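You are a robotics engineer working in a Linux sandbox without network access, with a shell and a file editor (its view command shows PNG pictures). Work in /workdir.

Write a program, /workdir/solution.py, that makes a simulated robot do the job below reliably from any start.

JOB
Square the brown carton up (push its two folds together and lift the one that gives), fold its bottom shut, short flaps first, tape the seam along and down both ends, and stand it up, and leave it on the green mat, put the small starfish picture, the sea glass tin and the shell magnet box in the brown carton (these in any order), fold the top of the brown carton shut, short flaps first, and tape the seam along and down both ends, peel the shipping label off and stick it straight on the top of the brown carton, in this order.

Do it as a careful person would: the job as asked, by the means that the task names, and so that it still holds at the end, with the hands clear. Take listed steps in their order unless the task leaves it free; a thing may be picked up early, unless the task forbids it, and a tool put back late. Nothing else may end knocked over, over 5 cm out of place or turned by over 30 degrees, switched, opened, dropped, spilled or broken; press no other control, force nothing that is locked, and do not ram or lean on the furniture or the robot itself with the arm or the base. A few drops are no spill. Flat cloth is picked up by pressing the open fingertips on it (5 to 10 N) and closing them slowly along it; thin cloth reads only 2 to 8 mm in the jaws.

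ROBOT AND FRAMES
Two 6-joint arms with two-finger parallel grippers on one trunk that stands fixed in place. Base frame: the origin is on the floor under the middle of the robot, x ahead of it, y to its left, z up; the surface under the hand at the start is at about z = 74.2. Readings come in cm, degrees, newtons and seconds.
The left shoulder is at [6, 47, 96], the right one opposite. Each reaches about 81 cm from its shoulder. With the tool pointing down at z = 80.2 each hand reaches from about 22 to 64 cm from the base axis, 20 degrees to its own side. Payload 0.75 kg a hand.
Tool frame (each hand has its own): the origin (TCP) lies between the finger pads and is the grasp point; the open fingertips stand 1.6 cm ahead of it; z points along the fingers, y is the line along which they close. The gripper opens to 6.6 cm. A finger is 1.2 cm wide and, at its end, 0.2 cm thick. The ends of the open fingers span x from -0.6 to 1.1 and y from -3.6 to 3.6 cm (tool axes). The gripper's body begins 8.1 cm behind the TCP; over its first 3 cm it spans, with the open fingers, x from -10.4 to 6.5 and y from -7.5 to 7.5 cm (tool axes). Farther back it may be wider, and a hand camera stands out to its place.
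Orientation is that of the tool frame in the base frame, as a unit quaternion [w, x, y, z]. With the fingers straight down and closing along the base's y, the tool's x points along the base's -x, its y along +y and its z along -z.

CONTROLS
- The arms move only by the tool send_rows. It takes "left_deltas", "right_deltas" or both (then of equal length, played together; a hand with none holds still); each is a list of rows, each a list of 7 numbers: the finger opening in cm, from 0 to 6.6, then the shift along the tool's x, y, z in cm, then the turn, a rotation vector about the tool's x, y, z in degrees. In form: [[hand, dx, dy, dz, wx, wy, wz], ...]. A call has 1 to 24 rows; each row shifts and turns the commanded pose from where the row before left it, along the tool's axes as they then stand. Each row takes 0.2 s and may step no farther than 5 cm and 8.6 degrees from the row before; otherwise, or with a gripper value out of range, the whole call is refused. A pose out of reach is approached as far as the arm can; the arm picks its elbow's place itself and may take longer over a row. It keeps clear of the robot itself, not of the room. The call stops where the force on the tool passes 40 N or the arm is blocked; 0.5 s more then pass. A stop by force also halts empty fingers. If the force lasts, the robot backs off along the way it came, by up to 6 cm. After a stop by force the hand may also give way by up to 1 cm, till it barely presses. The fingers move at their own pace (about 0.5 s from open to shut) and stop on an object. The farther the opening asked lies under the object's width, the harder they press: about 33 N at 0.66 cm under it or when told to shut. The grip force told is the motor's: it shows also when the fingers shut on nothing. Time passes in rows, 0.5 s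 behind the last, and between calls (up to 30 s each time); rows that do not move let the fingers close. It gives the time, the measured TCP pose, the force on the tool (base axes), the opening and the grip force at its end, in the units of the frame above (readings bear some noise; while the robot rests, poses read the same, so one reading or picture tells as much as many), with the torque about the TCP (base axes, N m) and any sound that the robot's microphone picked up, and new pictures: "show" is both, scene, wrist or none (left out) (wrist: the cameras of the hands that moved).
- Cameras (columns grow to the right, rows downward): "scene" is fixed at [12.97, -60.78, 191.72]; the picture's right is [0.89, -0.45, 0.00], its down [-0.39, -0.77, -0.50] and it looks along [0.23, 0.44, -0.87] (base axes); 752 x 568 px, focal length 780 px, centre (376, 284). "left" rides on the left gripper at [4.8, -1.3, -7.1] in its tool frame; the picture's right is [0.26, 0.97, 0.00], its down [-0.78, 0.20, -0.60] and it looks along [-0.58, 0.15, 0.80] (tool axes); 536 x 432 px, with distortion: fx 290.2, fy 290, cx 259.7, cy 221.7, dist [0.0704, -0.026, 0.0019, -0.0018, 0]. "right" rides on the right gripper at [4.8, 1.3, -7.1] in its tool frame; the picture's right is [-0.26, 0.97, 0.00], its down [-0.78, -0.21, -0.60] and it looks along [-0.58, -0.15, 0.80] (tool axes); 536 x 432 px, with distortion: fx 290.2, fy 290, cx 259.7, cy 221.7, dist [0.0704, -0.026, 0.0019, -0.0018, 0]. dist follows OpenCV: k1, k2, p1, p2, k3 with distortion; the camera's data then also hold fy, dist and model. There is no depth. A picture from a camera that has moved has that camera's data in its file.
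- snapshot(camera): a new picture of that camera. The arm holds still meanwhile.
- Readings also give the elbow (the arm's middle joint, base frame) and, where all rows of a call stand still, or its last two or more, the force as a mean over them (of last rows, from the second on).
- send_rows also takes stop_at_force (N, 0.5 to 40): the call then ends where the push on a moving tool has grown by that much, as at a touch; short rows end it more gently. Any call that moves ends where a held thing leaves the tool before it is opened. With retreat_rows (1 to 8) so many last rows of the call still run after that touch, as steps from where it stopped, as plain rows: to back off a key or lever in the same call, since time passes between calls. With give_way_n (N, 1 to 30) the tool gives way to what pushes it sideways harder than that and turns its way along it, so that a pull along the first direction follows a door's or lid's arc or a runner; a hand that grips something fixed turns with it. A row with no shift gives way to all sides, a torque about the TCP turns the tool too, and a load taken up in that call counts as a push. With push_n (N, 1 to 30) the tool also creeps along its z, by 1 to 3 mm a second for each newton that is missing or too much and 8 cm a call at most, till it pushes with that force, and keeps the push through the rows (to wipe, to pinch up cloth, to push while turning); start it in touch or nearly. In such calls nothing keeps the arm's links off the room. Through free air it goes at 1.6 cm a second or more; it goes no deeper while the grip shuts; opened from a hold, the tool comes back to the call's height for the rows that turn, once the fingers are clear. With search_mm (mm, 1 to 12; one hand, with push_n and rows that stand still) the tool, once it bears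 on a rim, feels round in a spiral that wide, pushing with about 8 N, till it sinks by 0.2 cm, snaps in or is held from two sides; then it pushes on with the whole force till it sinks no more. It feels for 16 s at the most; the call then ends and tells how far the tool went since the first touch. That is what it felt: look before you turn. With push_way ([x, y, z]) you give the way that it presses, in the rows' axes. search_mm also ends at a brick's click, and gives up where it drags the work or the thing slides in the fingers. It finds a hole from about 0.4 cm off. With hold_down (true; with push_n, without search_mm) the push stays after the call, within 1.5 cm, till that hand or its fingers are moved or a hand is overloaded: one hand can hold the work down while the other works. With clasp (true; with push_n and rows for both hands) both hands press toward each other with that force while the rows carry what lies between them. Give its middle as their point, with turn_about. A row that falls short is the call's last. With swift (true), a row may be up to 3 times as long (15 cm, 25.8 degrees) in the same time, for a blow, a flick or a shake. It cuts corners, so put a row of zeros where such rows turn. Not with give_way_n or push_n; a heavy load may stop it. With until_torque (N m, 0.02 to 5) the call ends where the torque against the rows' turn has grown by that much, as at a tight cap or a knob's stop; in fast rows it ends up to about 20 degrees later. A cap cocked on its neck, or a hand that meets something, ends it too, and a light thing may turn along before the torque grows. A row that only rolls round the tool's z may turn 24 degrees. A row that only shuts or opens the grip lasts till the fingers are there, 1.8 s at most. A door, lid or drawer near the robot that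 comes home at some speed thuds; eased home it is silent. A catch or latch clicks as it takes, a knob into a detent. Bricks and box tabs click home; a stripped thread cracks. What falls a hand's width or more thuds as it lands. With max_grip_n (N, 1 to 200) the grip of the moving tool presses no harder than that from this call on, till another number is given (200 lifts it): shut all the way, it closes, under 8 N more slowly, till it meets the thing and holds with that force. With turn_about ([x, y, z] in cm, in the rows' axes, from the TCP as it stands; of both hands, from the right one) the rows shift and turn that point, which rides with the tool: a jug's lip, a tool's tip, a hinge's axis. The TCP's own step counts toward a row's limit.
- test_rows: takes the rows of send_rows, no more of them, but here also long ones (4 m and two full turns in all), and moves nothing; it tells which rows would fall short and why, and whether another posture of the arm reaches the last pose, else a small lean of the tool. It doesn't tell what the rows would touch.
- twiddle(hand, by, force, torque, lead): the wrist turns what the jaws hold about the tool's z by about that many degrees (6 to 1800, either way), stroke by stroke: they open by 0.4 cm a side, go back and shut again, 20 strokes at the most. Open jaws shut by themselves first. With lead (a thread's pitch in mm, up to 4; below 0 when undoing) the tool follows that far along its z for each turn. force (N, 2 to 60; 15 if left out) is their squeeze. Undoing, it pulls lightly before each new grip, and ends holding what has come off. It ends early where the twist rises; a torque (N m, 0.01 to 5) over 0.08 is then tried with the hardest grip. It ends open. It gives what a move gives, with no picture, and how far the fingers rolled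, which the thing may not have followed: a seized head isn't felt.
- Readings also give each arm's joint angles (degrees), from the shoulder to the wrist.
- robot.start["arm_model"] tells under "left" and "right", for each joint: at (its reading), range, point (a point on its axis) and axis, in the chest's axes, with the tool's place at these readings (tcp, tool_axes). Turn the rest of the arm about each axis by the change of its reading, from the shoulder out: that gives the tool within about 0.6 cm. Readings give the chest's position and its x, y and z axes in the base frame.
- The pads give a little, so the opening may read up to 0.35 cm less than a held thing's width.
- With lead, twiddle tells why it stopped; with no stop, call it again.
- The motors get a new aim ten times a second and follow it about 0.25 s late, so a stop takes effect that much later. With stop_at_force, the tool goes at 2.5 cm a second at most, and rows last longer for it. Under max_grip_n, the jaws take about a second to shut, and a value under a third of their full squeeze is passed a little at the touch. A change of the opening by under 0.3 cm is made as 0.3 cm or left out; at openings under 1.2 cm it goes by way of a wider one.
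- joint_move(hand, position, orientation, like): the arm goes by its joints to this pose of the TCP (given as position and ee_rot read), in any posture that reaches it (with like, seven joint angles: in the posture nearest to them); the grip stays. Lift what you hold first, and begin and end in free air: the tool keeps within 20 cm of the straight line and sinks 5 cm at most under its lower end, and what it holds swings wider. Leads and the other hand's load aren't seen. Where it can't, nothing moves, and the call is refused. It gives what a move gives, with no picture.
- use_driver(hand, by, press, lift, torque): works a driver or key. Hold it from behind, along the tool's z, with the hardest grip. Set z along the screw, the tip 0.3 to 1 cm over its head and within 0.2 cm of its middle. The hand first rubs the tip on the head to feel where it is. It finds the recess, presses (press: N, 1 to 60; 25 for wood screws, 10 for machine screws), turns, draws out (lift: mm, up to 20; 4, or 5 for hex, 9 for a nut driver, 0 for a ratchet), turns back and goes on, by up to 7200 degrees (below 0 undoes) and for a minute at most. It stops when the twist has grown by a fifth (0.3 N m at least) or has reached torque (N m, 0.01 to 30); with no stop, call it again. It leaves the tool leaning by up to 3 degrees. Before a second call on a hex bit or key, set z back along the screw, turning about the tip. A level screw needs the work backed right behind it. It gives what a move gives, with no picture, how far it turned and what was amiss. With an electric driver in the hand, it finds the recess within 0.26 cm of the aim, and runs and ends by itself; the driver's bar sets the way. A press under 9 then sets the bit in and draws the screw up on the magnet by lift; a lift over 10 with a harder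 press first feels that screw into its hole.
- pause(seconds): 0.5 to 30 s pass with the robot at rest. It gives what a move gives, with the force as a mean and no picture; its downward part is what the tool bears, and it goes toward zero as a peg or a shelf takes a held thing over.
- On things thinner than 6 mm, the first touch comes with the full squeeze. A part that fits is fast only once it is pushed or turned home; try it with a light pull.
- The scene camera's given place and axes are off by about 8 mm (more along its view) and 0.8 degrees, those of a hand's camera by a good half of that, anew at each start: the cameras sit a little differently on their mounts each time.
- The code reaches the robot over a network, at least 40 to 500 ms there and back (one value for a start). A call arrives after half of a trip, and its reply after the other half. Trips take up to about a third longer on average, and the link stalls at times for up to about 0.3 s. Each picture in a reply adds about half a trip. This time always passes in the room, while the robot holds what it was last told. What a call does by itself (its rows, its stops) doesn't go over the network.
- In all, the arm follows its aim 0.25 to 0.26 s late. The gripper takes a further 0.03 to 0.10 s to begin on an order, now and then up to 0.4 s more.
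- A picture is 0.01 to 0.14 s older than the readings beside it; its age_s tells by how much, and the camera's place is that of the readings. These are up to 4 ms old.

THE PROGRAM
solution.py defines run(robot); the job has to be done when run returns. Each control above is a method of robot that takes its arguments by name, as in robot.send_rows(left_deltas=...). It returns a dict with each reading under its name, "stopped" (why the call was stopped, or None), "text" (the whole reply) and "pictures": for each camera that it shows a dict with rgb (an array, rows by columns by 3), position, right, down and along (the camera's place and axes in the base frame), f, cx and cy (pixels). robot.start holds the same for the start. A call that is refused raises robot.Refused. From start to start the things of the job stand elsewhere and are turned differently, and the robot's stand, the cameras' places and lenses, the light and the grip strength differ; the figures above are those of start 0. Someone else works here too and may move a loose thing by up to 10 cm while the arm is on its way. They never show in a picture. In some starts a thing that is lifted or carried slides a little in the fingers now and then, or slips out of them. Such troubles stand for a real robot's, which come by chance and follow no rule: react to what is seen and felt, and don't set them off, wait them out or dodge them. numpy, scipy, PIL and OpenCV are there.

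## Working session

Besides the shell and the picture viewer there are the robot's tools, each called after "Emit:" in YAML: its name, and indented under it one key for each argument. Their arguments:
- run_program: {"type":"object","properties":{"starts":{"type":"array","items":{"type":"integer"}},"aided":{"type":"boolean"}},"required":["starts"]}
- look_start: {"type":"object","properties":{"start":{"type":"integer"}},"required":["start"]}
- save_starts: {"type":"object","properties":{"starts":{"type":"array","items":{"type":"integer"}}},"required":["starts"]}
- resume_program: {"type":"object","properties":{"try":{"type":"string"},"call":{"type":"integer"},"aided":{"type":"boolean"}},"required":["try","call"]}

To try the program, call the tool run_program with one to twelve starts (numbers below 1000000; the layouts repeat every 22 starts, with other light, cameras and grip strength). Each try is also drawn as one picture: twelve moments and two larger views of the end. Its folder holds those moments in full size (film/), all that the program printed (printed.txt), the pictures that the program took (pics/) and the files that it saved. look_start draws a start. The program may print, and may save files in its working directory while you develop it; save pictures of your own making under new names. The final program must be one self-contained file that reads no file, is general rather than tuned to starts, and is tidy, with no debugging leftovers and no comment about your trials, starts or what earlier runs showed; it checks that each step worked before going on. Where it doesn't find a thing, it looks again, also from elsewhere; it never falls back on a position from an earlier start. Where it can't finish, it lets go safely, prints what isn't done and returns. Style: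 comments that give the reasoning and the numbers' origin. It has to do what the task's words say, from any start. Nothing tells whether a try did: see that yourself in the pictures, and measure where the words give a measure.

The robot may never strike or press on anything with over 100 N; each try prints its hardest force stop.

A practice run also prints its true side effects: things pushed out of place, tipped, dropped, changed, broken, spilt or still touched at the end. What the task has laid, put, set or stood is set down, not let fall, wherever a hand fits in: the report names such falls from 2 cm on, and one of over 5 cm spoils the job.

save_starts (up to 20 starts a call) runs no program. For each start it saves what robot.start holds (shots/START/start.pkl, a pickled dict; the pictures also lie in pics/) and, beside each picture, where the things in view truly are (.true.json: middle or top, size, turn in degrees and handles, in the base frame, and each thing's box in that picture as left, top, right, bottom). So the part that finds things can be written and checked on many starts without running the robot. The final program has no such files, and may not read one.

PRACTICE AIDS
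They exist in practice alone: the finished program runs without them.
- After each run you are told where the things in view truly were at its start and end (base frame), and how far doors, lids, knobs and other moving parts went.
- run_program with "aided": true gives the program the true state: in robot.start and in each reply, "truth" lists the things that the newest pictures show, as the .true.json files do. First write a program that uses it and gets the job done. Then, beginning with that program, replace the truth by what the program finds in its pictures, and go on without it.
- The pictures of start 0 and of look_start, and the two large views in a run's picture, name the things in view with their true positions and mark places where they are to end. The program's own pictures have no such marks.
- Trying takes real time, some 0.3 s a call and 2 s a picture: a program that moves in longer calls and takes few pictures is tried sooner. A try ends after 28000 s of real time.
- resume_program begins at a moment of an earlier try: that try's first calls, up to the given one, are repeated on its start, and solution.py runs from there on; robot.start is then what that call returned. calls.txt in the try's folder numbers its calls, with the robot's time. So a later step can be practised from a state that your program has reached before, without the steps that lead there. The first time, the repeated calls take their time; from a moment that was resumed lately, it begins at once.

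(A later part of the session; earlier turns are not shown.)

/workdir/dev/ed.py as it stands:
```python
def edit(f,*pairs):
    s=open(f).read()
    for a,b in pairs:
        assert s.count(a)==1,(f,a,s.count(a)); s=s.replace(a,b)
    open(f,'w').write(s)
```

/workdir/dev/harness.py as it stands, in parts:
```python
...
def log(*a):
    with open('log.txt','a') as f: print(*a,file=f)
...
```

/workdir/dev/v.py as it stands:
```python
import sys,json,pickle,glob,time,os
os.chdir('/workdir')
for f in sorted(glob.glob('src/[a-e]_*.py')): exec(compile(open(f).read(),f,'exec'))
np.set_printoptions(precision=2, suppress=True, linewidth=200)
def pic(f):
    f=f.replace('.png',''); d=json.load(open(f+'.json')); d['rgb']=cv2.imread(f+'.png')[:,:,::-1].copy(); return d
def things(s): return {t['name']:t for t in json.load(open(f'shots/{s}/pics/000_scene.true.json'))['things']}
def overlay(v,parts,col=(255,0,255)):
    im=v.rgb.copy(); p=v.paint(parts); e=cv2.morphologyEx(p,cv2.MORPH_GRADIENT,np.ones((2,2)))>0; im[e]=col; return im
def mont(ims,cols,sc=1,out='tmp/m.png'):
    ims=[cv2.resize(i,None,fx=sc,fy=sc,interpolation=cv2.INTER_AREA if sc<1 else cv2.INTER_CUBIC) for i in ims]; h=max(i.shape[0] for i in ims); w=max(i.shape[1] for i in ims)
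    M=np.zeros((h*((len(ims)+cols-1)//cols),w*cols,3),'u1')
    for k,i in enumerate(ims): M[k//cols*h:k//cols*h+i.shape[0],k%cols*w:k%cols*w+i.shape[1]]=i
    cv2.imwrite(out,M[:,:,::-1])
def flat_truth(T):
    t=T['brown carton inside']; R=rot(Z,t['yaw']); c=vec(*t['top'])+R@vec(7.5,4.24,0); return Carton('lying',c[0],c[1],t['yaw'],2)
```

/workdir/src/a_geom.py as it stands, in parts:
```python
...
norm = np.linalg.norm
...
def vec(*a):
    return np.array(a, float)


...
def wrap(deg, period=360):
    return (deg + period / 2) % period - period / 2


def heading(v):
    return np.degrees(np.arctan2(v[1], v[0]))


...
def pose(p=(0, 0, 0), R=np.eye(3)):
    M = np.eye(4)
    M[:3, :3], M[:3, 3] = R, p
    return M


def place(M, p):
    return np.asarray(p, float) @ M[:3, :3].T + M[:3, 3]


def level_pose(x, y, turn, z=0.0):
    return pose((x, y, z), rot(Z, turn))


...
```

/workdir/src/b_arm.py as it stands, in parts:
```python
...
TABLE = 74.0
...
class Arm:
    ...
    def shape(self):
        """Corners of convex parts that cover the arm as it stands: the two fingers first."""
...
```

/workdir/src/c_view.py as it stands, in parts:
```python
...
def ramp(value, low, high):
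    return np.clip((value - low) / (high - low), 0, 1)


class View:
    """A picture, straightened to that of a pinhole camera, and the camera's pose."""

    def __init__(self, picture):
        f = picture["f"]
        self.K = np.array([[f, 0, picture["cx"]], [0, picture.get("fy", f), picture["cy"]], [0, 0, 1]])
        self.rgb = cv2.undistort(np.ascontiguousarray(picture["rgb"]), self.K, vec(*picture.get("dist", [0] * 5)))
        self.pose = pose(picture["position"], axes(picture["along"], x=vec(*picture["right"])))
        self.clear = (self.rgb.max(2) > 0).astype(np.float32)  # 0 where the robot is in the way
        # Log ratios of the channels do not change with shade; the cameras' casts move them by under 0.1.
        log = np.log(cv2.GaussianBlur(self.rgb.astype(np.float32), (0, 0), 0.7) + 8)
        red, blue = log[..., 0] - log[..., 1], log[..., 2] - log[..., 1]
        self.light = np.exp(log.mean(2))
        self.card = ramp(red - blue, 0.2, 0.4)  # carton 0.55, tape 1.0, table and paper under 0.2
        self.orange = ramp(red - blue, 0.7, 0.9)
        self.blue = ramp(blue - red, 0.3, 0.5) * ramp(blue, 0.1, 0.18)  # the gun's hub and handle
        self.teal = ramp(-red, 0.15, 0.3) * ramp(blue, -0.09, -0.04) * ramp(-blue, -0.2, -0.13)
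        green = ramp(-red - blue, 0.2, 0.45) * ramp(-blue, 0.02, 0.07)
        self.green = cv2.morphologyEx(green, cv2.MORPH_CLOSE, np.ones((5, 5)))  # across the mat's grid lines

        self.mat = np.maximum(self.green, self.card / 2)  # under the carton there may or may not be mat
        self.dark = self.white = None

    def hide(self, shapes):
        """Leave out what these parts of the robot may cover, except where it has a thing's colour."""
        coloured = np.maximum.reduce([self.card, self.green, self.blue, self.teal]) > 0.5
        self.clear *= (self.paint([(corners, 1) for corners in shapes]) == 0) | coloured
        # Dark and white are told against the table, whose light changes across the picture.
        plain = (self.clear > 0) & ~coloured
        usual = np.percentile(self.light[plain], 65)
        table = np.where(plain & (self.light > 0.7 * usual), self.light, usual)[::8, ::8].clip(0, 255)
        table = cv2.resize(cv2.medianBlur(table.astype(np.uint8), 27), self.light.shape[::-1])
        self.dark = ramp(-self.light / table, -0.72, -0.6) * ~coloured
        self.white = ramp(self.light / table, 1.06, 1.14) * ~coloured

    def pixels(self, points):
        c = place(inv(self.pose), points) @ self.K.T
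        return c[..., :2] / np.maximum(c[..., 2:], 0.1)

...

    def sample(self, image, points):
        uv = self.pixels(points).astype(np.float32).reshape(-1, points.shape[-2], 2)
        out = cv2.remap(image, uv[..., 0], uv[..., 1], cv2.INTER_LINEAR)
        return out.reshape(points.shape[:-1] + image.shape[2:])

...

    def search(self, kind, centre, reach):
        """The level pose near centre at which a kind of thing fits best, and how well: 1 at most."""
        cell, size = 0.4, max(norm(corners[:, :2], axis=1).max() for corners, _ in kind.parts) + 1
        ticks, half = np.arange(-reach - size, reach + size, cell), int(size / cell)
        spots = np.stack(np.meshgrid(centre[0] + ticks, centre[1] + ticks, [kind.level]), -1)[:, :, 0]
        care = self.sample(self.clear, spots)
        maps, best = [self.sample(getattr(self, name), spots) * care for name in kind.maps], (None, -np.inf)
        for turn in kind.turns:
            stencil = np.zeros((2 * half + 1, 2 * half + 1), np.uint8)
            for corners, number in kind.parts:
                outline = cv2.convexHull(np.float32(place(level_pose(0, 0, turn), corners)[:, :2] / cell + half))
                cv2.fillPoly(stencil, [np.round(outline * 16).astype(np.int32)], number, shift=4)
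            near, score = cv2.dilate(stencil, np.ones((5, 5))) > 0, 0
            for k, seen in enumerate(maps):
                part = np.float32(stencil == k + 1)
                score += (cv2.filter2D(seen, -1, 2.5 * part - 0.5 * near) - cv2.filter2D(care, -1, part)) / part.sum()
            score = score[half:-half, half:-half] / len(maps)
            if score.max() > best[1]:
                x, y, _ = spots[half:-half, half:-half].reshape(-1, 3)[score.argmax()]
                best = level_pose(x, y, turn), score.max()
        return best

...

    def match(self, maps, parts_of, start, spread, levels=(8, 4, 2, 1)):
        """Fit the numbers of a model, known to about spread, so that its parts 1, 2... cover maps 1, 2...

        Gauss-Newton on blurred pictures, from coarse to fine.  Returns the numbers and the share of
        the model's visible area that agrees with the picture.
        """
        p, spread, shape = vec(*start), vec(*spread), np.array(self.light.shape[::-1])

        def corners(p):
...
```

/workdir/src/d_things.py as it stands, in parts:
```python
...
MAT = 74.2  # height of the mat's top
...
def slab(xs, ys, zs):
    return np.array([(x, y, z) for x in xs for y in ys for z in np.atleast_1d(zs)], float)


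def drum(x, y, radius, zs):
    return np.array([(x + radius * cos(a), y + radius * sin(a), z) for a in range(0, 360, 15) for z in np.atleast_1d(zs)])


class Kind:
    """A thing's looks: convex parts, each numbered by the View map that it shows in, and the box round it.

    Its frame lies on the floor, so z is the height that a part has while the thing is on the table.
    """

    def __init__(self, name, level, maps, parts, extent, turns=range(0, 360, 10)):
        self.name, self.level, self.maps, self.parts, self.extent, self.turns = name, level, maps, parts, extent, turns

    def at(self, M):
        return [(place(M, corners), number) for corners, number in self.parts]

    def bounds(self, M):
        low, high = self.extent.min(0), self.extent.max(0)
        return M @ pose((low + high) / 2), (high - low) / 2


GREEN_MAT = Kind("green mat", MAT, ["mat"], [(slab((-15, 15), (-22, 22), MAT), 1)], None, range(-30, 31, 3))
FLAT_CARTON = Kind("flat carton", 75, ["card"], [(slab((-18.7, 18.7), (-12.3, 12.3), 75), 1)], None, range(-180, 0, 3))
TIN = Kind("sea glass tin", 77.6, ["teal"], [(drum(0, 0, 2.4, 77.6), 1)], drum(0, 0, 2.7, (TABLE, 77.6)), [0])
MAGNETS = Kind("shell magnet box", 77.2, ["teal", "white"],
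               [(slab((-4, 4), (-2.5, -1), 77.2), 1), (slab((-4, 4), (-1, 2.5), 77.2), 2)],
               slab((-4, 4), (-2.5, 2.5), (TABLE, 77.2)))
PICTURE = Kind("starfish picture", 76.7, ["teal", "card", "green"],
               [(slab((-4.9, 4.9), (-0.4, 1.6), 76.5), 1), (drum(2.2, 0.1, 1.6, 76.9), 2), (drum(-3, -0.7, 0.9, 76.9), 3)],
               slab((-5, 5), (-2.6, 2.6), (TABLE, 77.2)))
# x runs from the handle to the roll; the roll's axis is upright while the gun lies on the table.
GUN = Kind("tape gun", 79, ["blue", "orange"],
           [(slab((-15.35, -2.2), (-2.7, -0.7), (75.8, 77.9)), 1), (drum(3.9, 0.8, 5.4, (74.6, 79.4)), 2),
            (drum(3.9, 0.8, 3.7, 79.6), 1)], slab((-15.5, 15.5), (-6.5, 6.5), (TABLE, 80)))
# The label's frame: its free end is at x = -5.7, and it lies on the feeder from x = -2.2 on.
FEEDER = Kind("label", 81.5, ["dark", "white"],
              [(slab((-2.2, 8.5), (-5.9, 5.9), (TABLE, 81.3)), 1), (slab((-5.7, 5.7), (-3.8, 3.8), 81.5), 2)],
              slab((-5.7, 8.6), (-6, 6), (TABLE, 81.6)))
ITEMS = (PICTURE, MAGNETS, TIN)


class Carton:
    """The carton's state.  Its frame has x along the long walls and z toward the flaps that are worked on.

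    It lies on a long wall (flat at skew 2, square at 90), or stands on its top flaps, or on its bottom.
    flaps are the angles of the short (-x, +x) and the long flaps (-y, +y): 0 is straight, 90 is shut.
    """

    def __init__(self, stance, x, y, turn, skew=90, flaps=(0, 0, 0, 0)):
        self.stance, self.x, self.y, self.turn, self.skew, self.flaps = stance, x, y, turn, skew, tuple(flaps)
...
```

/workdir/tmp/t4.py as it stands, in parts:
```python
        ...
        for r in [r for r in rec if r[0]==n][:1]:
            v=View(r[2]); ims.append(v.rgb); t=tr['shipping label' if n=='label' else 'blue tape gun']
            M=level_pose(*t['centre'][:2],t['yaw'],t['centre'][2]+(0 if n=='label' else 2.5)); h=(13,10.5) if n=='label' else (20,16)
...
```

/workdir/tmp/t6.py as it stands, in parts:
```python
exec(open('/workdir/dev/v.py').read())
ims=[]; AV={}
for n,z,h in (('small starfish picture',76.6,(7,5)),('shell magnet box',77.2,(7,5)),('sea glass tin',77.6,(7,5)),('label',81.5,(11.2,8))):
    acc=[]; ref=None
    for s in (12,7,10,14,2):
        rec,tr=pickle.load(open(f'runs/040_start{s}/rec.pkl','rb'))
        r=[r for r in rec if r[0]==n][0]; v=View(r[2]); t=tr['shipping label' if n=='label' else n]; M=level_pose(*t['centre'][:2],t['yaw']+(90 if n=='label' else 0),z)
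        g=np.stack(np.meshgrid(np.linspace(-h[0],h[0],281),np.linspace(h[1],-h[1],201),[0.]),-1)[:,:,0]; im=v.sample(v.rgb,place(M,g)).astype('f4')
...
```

View /workdir/tmp/m.png

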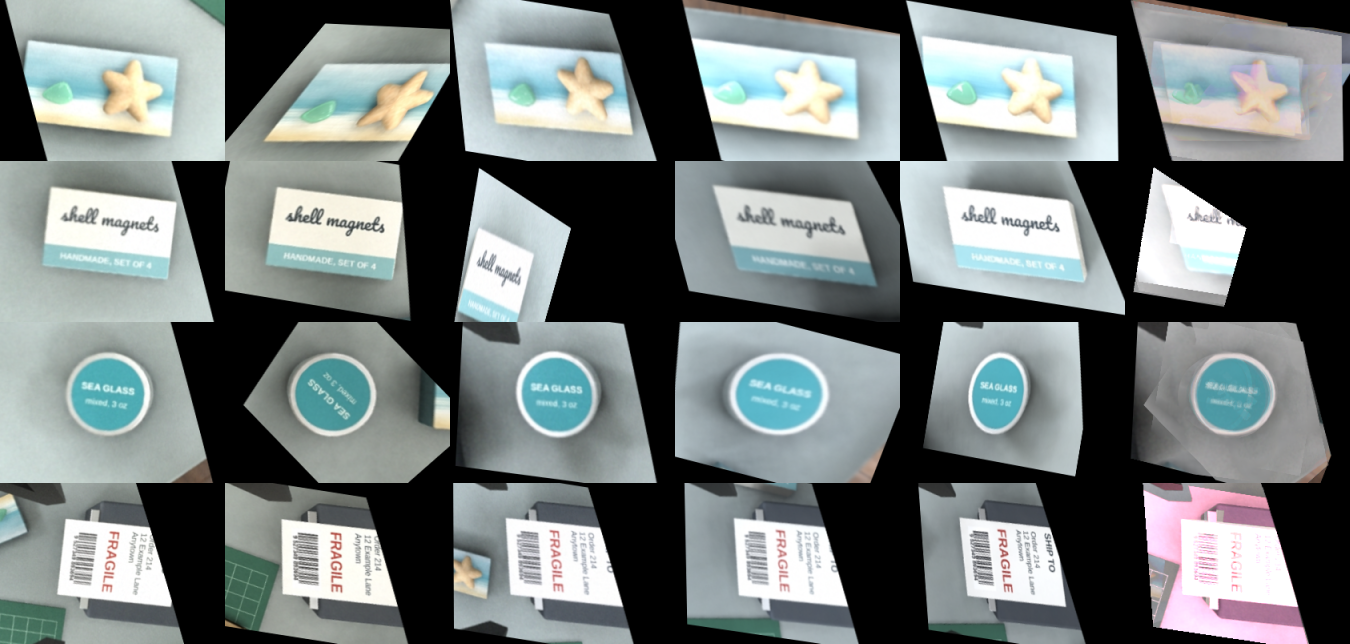

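```bash
cd /workdir; python3 - <<'E'
import re
s=open('src/c_view.py').read()
a=s.index('        # Dark and white are told'); b=s.index('    def pixels')
s=s[:a]+'\n'+s[b:]
s=s.replace('        self.dark = self.white = None\n','')
a=s.index('    def search('); b=s.index('    def match(')
s=s[:a]+'''    def search(self, kind, centre, reach, turns, cell):
        """Correlate a thing's pattern with the picture seen from above: the best (x, y, turn) and its score."""
        image = np.dstack([getattr(self, name) for name in kind.maps])
        image = np.where(self.clear[..., None] > 0, image, np.median(image[self.clear > 0], 0)).astype(np.float32)
        pattern, corner = kind.pattern(cell)
        spare, best = int(reach / cell), (None, -np.inf)
        xs, ys = (corner[k] + cell * np.arange(-spare, pattern.shape[1 - k] + spare) for k in (0, 1))
        spots = np.stack(np.meshgrid(xs, ys, [kind.level]), -1)[:, :, 0]
        for turn in turns:
            M = level_pose(*centre[:2], turn)
            seen = self.sample(image, place(M, spots), cv2.BORDER_REPLICATE)
            strength = cv2.matchTemplate(seen, pattern, cv2.TM_CCOEFF) / ((pattern - pattern.mean((0, 1))) ** 2).sum()
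            score = np.minimum(cv2.matchTemplate(seen, pattern, cv2.TM_CCOEFF_NORMED), 2 * strength)  # not if faint
            row, column = np.unravel_index(score.argmax(), score.shape)
            if score.max() > best[1]:
                best = vec(*place(M, cell * vec(column - spare, row - spare, 0))[:2], turn), score.max()
        return best

    def find(self, kind, centre, reach):
        """The pose of a thing within reach of centre, or None if it is not there or not fully in the picture."""
        rough, _ = self.search(kind, centre, reach, kind.turns, 0.4)
        fine, self.score = self.search(kind, rough, 1.2, rough[2] + np.arange(-7, 7.1, 1), 0.1)
        corners = np.vstack([corners for corners, _ in kind.at(level_pose(*fine))])
        if self.score < 0.6 or self.sample(self.clear, corners[None]).mean() < 0.7:
            return None
        return level_pose(*fine)

'''+s[b:]
s=s.replace('''    def sample(self, image, points):''','''    def sample(self, image, points, border=cv2.BORDER_CONSTANT):''').replace('cv2.INTER_LINEAR)\n        return out','cv2.INTER_LINEAR, borderMode=border)\n        return out')
s=s.replace('''        red, blue = log[..., 0] - log[..., 1], log[..., 2] - log[..., 1]
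        self.light = np.exp(log.mean(2))
''','''        self.shade, red, blue = self.tones = tones(log)
        self.redness, self.blueness = red, blue
''').replace('self.shade, red, blue = self.tones = tones(log)\n        self.redness, self.blueness = red, blue','self.shade, self.redness, self.blueness = _, red, blue = tones(log)').replace('self.light.shape','self.clear.shape')
s=s.replace('''class View:''','''def tones(log):
    """Log colour as brightness, at half weight because shadows change it, and two ratios that they do not."""
    return log.mean(-1) / 2, log[..., 0] - log[..., 1], log[..., 2] - log[..., 1]


class View:''').replace("        # Log ratios of the channels do not change with shade; the cameras' casts move them by under 0.1.\n","")
s=s.replace('''        self.card = ramp(red - blue, 0.2, 0.4)''','''        # The cameras' colour casts move the ratios by under 0.1.
        self.card = ramp(red - blue, 0.2, 0.4)''')
s=s.replace('self.clear = (self.rgb.max(2) > 0).astype(np.float32)','self.clear = cv2.erode(np.float32(self.rgb.max(2) > 0), np.ones((7, 7)), borderValue=0)')
s=s.replace("  # 0 where the robot is in the way","")
open('src/c_view.py','w').write(s)
s=open('src/d_things.py').read()
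a=s.index('class Kind:'); b=s.index('class Carton')
s=s[:a]+'''class Kind:
    """A thing's looks: convex parts, each with the values that it has in the named maps of a View.

    Its frame lies on the floor, so z is the height that a part has while the thing is on the table.
    Without maps the values are colours, for a light in which the table reads 150.
    """

    def __init__(self, name, level, parts, extent=None, maps=None, turns=range(0, 360, 10)):
        self.name, self.level, self.parts, self.extent, self.turns = name, level, parts, extent, turns
        self.maps = maps or ("shade", "redness", "blueness")
        self.values = [v if maps else tones(np.log(vec(*v) / 150)) for _, v in parts]

    def at(self, M):
        return [(place(M, corners), int(np.argmax(v)) + 1) for corners, v in self.parts]

    def bounds(self, M):
        low, high = self.extent.min(0), self.extent.max(0)
        return M @ pose((low + high) / 2), (high - low) / 2

    def pattern(self, cell):
        """The thing from above with a rim of table round it, and the place of the first pixel."""
        corners = np.vstack([c[:, :2] for c, _ in self.parts])
        low, size = corners.min(0) - 0.8, np.round((np.ptp(corners, axis=0) + 1.6) / cell).astype(int) + 1
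        image = np.zeros((4 * size[1], 4 * size[0], len(self.maps)), np.float32)
        for (c, _), value in zip(self.parts, self.values):
            outline = cv2.convexHull(np.float32((c[:, :2] - low) / cell * 4 + 1.5))
            cv2.fillPoly(image, [np.round(outline * 16).astype(np.int32)], [float(v) for v in value], shift=4)
        return cv2.resize(image, tuple(size), interpolation=cv2.INTER_AREA), low


WHITE = (205, 200, 198)
GREEN_MAT = Kind("green mat", MAT, [(slab((-15, 15), (-22, 22), MAT), [1])], maps=["mat"], turns=range(-30, 31, 3))
FLAT_CARTON = Kind("carton", 75, [(slab((-18.7, 18.7), (-12.3, 12.3), 75), [1])], maps=["card"], turns=range(-180, 0, 3))
TIN = Kind("sea glass tin", 77.6, [(drum(0, 0, 2.7, 77.6), WHITE), (drum(0, 0, 2.4, 77.6), (95, 160, 170))],
           drum(0, 0, 2.7, (TABLE, 77.6)), turns=[0])
MAGNETS = Kind("shell magnet box", 77.2,
               [(slab((-4, 4), (-2.5, 2.5), 77.2), WHITE), (slab((-4, 4), (-2.5, -1), 77.2), (125, 168, 175)),
                (slab((-3.3, 3.3), (0.5, 1.3), 77.2), (150, 148, 148))], slab((-4, 4), (-2.5, 2.5), (TABLE, 77.2)))
PICTURE = Kind("starfish picture", 76.6,  # sky, sea, surf, sand, the starfish and a piece of glass
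               [(slab((-5, 5), ys, 76.6), colour) for ys, colour in (((1.2, 2.6), (185, 198, 205)), (
                   (-0.7, 1.2), (140, 178, 190)), ((-1.8, -0.7), WHITE), ((-2.6, -1.8), (220, 200, 170)))]
               + [(drum(2.3, 0.2, 1.7, 76.6), (205, 172, 135)), (drum(-2.7, -0.7, 0.9, 76.6), (130, 188, 160))],
               slab((-5, 5), (-2.6, 2.6), (TABLE, 77.2)))
# x runs from the handle to the roll; the roll's axis is upright while the gun lies on the table.
GUN = Kind("tape gun", 79, [(slab((-15.35, -2.2), (-2.7, -0.7), (75.8, 77.9)), (1, 0)),
                            (drum(3.9, 0.8, 5.4, (74.6, 79.4)), (0, 1)), (drum(3.9, 0.8, 3.7, 79.6), (1, 0))],
           slab((-15.5, 15.5), (-6.5, 6.5), (TABLE, 80)), maps=["blue", "orange"])
# The label on its feeder; its end with the bar code stands free from x = -5.7 to -2.2.
LABEL = Kind("shipping label", 81.5,
             [(slab((-2.2, 8), (-5.7, 5.7), 81.5), (65, 65, 78)), (slab((-5.7, 5.7), (-3.8, 3.8), 81.5), WHITE),
              (slab((-4.4, -2.3), (-2.9, 2.9), 81.5), (135, 133, 131)), (slab((-0.8, 0.3), (-3.1, 3.1), 81.5), (190, 150, 145))],
             slab((-5.7, 8.6), (-6, 6), (TABLE, 81.6)))
ITEMS = (PICTURE, MAGNETS, TIN)


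'''+s[b:]
open('src/d_things.py','w').write(s)
E
cat > tmp/t5.py <<'E'
exec(open('/workdir/dev/v.py').read())
NAMES={'sea glass tin':TIN,'shell magnet box':MAGNETS,'small starfish picture':PICTURE,'blue tape gun':GUN,'shipping label':LABEL}
ims=[]
for s in (7,10,12,14,2):
    rec,tr=pickle.load(open(f'runs/040_start{s}/rec.pkl','rb')); out=[]
    for tag,name,p,read,q,lean in rec:
        if tag=='mat': continue
        a=Arm(name); a.q_read=q; v=View(p); v.hide(a.shape()[:2]); parts=[]; out.append('|')
        for n,k in NAMES.items():
            if (k is GUN)!=(name=='right'): continue
            t=tr[n]; t0=time.time(); M=v.find(k,(45,34*a.side),24)
            if M is not None:
                d=M[:2,3]-t['centre'][:2]; out.append('%s %.2f d%.0f'%(k.name[:3],v.score,norm(d))+(' a%.0f'%wrap(heading(M[:,0])-t['yaw']) if k is not TIN else '')); parts+=k.at(M)
            elif v.score>0.5: out.append('(%s %.2f)'%(k.name[:3],v.score))
        if tag in('label',) or s==14: ims.append(overlay(v,parts))
    print(s,*out)
mont(ims,4,0.5)
E
time timeout 300 python3 tmp/t5.py
```

```text
7 | sea 0.94 d1 (she 0.59) sta 0.78 d0 a2 | sea 0.87 d1 sta 0.79 d0 a2 | sea 0.93 d1 (she 0.60) sta 0.64 d1 a2 | sea 0.88 d0 (she 0.59) (sta 0.53) | she 0.75 d1 a2 sta 0.73 d1 a2 | she 0.68 d0 a2 (sta 0.50) | (she 0.60) (shi 0.57) | (tap 0.76)
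10 | (she 0.60) sta 0.72 d0 a2 | (she 0.60) sta 0.69 d0 a2 | sea 0.85 d1 (she 0.57) (shi 0.59) | sea 0.84 d1 | she 0.73 d0 a4 | she 0.71 d1 a4 | (sea 0.58) (she 0.67) sta 0.74 d1 a2 shi 0.65 d1 a93 |
12 | (sea 0.66) (she 0.59) sta 0.72 d1 a-8 | (sea 0.53) (she 0.57) sta 0.69 d1 a-9 | sea 0.88 d1 she 0.84 d4 a-8 | sea 0.84 d0 she 0.77 d4 a-9 | she 0.74 d0 a-7 | she 0.71 d0 a-7 | (she 0.59) sta 0.74 d2 a-6 (shi 0.59) | tap 0.81 d2 a3
14 | sta 0.61 d1 a2 | sta 0.73 d0 a3 | sea 0.90 d1 (she 0.61) sta 0.63 d1 a1 | sea 0.92 d1 (she 0.58) | (sea 0.67) she 0.68 d1 a3 sta 0.60 d2 a-2 | she 0.68 d0 a3 | (sea 0.53) she 0.69 d1 a3 shi 0.62 d0 a91 | tap 0.89 d1 a5
2 | sta 0.62 d1 a1 | sta 0.66 d0 a2 | sea 0.88 d1 (she 0.59) | sea 0.87 d1 | she 0.70 d1 a2 | she 0.66 d1 a2 | sea 0.79 d2 she 0.70 d2 a1 shi 0.69 d1 a92 | (tap 0.72)
real	0m54.551s
user	0m52.964s
sys	0m0.229s
```

```bash
cd /workdir; cat > tmp/t7.py <<'E'
exec(open('/workdir/dev/v.py').read())
ims=[]
def show(v,k,p):
    pat,c=k.pattern(0.1); xs,ys=(c[i]+0.1*np.arange(pat.shape[1-i]) for i in (0,1)); sp=place(level_pose(*p),np.stack(np.meshgrid(xs,ys,[k.level]),-1)[:,:,0])
    f=np.dstack([v.sample(getattr(v,m),sp) for m in k.maps]); n=lambda a:((a-a.mean((0,1)))*300+128).clip(0,255).astype('u1')
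    return np.vstack([v.sample(v.rgb,sp),n(f),n(pat)])
for s,i,k in ((7,0,MAGNETS),(7,2,MAGNETS),(10,0,MAGNETS),(14,2,MAGNETS),(2,2,MAGNETS),(14,5,MAGNETS),(2,5,MAGNETS),(14,0,PICTURE),(2,0,PICTURE),(7,0,PICTURE),(2,6,LABEL),(14,6,LABEL)):
    rec,tr=pickle.load(open(f'runs/040_start{s}/rec.pkl','rb')); tag,name,p,read,q,lean=[r for r in rec if r[0]!='mat'][i]
    a=Arm(name); a.q_read=q; v=View(p); v.hide(a.shape()[:2]); r,_=v.search(k,(45,34),24,k.turns,0.4); f,sc=v.search(k,r,1.2,r[2]+np.arange(-7,8),0.1); ims.append(show(v,k,f))
mont(ims,6,1.3)
E
timeout 200 python3 tmp/t7.py
```

```text
(no output)
```

View /workdir/tmp/m.png

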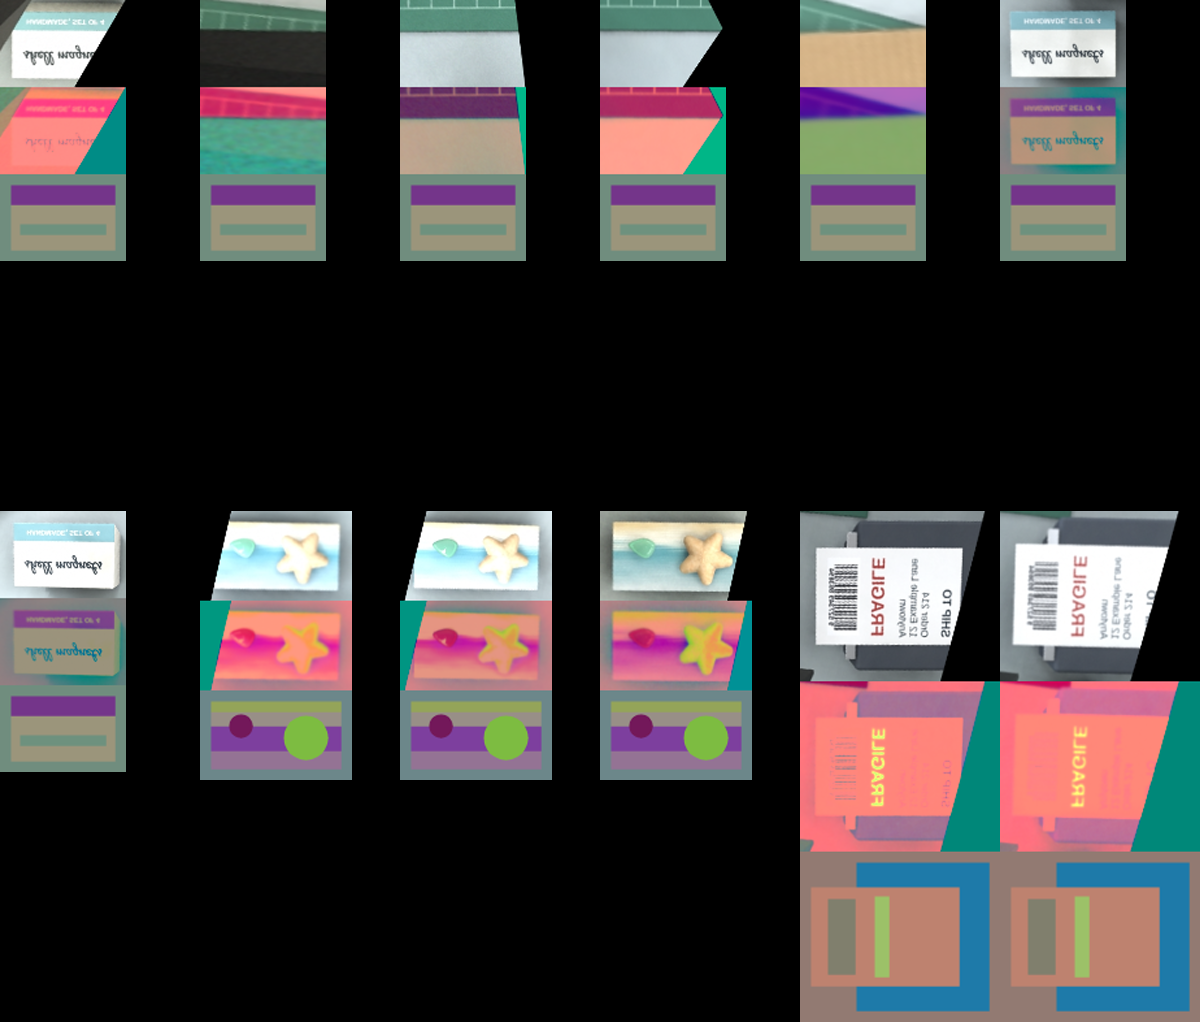

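```bash
cd /workdir; python3 - <<'E'
import sys; sys.path.insert(0,'dev')
from ed import edit
edit('src/c_view.py',
('''            seen = self.sample(image, place(M, spots), cv2.BORDER_REPLICATE)
            strength = cv2.matchTemplate(seen, pattern, cv2.TM_CCOEFF) / ((pattern - pattern.mean((0, 1))) ** 2).sum()
            score = np.minimum(cv2.matchTemplate(seen, pattern, cv2.TM_CCOEFF_NORMED), 2 * strength)  # not if faint
''','''            seen = cv2.GaussianBlur(self.sample(image, place(M, spots), cv2.BORDER_REPLICATE), (0, 0), 0.2 / cell)
            gain = cv2.matchTemplate(seen, pattern, cv2.TM_CCOEFF) / ((pattern - pattern.mean((0, 1))) ** 2).sum()
            likeness = cv2.matchTemplate(seen, pattern, cv2.TM_CCOEFF_NORMED) ** 2 + 1e-6
            score = 2 * gain * likeness / (likeness + gain ** 2)  # 1 only for the same pattern at the same contrast
'''))
edit('src/d_things.py',
('return cv2.resize(image, tuple(size), interpolation=cv2.INTER_AREA), low','return cv2.GaussianBlur(cv2.resize(image, tuple(size), interpolation=cv2.INTER_AREA), (0, 0), 0.2 / cell), low'),
('''               + [(drum(2.3, 0.2, 1.7, 76.6), (205, 172, 135)), (drum(-2.7, -0.7, 0.9, 76.6), (130, 188, 160))],''',
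'''               + [(place(level_pose(2.3, 0.1, a), slab((0, 2), (-0.5, 0.5), 76.6)), (205, 175, 140)) for a in range(10, 360, 72)]
               + [(drum(-2.8, -0.7, 0.9, 76.6), (135, 188, 165))],'''))
E
sed -i 's/v.score>0.5/v.score>0.45/' tmp/t5.py; time timeout 300 python3 tmp/t5.py
```

```text
7 | sea 0.95 d1 (she 0.62) sta 0.86 d0 a2 | sea 0.90 d1 (she 0.53) sta 0.88 d0 a3 | sea 0.96 d1 (she 0.64) sta 0.67 d1 a2 | sea 0.94 d0 (she 0.68) (sta 0.58) | she 0.81 d1 a2 sta 0.81 d1 a3 | (sea 0.57) she 0.80 d0 a2 (sta 0.57) | (she 0.54) shi 0.62 d1 a92 | (tap 0.77)
10 | (sea 0.51) (she 0.55) sta 0.81 d0 a3 | (sea 0.50) (she 0.58) sta 0.78 d0 a3 | sea 0.92 d1 (she 0.58) (sta 0.46) shi 0.62 d2 a91 | sea 0.93 d0 (sta 0.46) (shi 0.48) | she 0.76 d0 a4 | she 0.79 d1 a4 | (sea 0.67) (she 0.73) sta 0.79 d1 a3 shi 0.65 d1 a93 |
12 | (sea 0.72) (she 0.54) sta 0.82 d1 a-8 | (sea 0.60) (she 0.57) sta 0.79 d1 a-9 | sea 0.95 d1 she 0.84 d4 a-8 | sea 0.93 d1 she 0.78 d4 a-9 (sta 0.46) | she 0.79 d0 a-7 | she 0.81 d0 a-8 | (sea 0.48) (she 0.55) sta 0.82 d2 a-6 shi 0.61 d0 a82 | tap 0.84 d2 a3
14 | sta 0.69 d1 a2 | (sea 0.50) (she 0.45) sta 0.83 d0 a3 | sea 0.95 d1 (she 0.55) sta 0.71 d1 a1 | sea 0.95 d1 (she 0.60) (sta 0.49) | (sea 0.71) she 0.66 d1 a3 (sta 0.58) (shi 0.48) | she 0.69 d0 a4 (shi 0.45) | (sea 0.52) she 0.69 d1 a4 (sta 0.50) shi 0.64 d0 a91 | tap 0.91 d1 a5
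2 | (she 0.48) sta 0.72 d1 a2 | (she 0.50) sta 0.77 d0 a3 | sea 0.93 d1 (she 0.54) | sea 0.93 d1 | (sea 0.55) she 0.75 d1 a1 (sta 0.51) | she 0.74 d1 a2 | sea 0.89 d2 she 0.75 d2 a1 (sta 0.47) shi 0.73 d1 a90 | (tap 0.73)
real	0m40.880s
user	0m40.952s
sys	0m0.192s
```

```bash
cd /workdir; sed -i 's/^for s,i,k in .*/for s,i,k in ((7,2,MAGNETS),(7,3,MAGNETS),(10,0,MAGNETS),(10,1,MAGNETS),(10,2,MAGNETS),(12,0,MAGNETS),(12,1,MAGNETS),(12,6,MAGNETS),(14,3,MAGNETS),(2,1,MAGNETS),(14,4,MAGNETS),(14,6,MAGNETS)):/; s/^mont.*/mont([i[:67] for i in ims],12,1.0)/' tmp/t7.py; timeout 200 python3 tmp/t7.py
```

```text
(no output)
```

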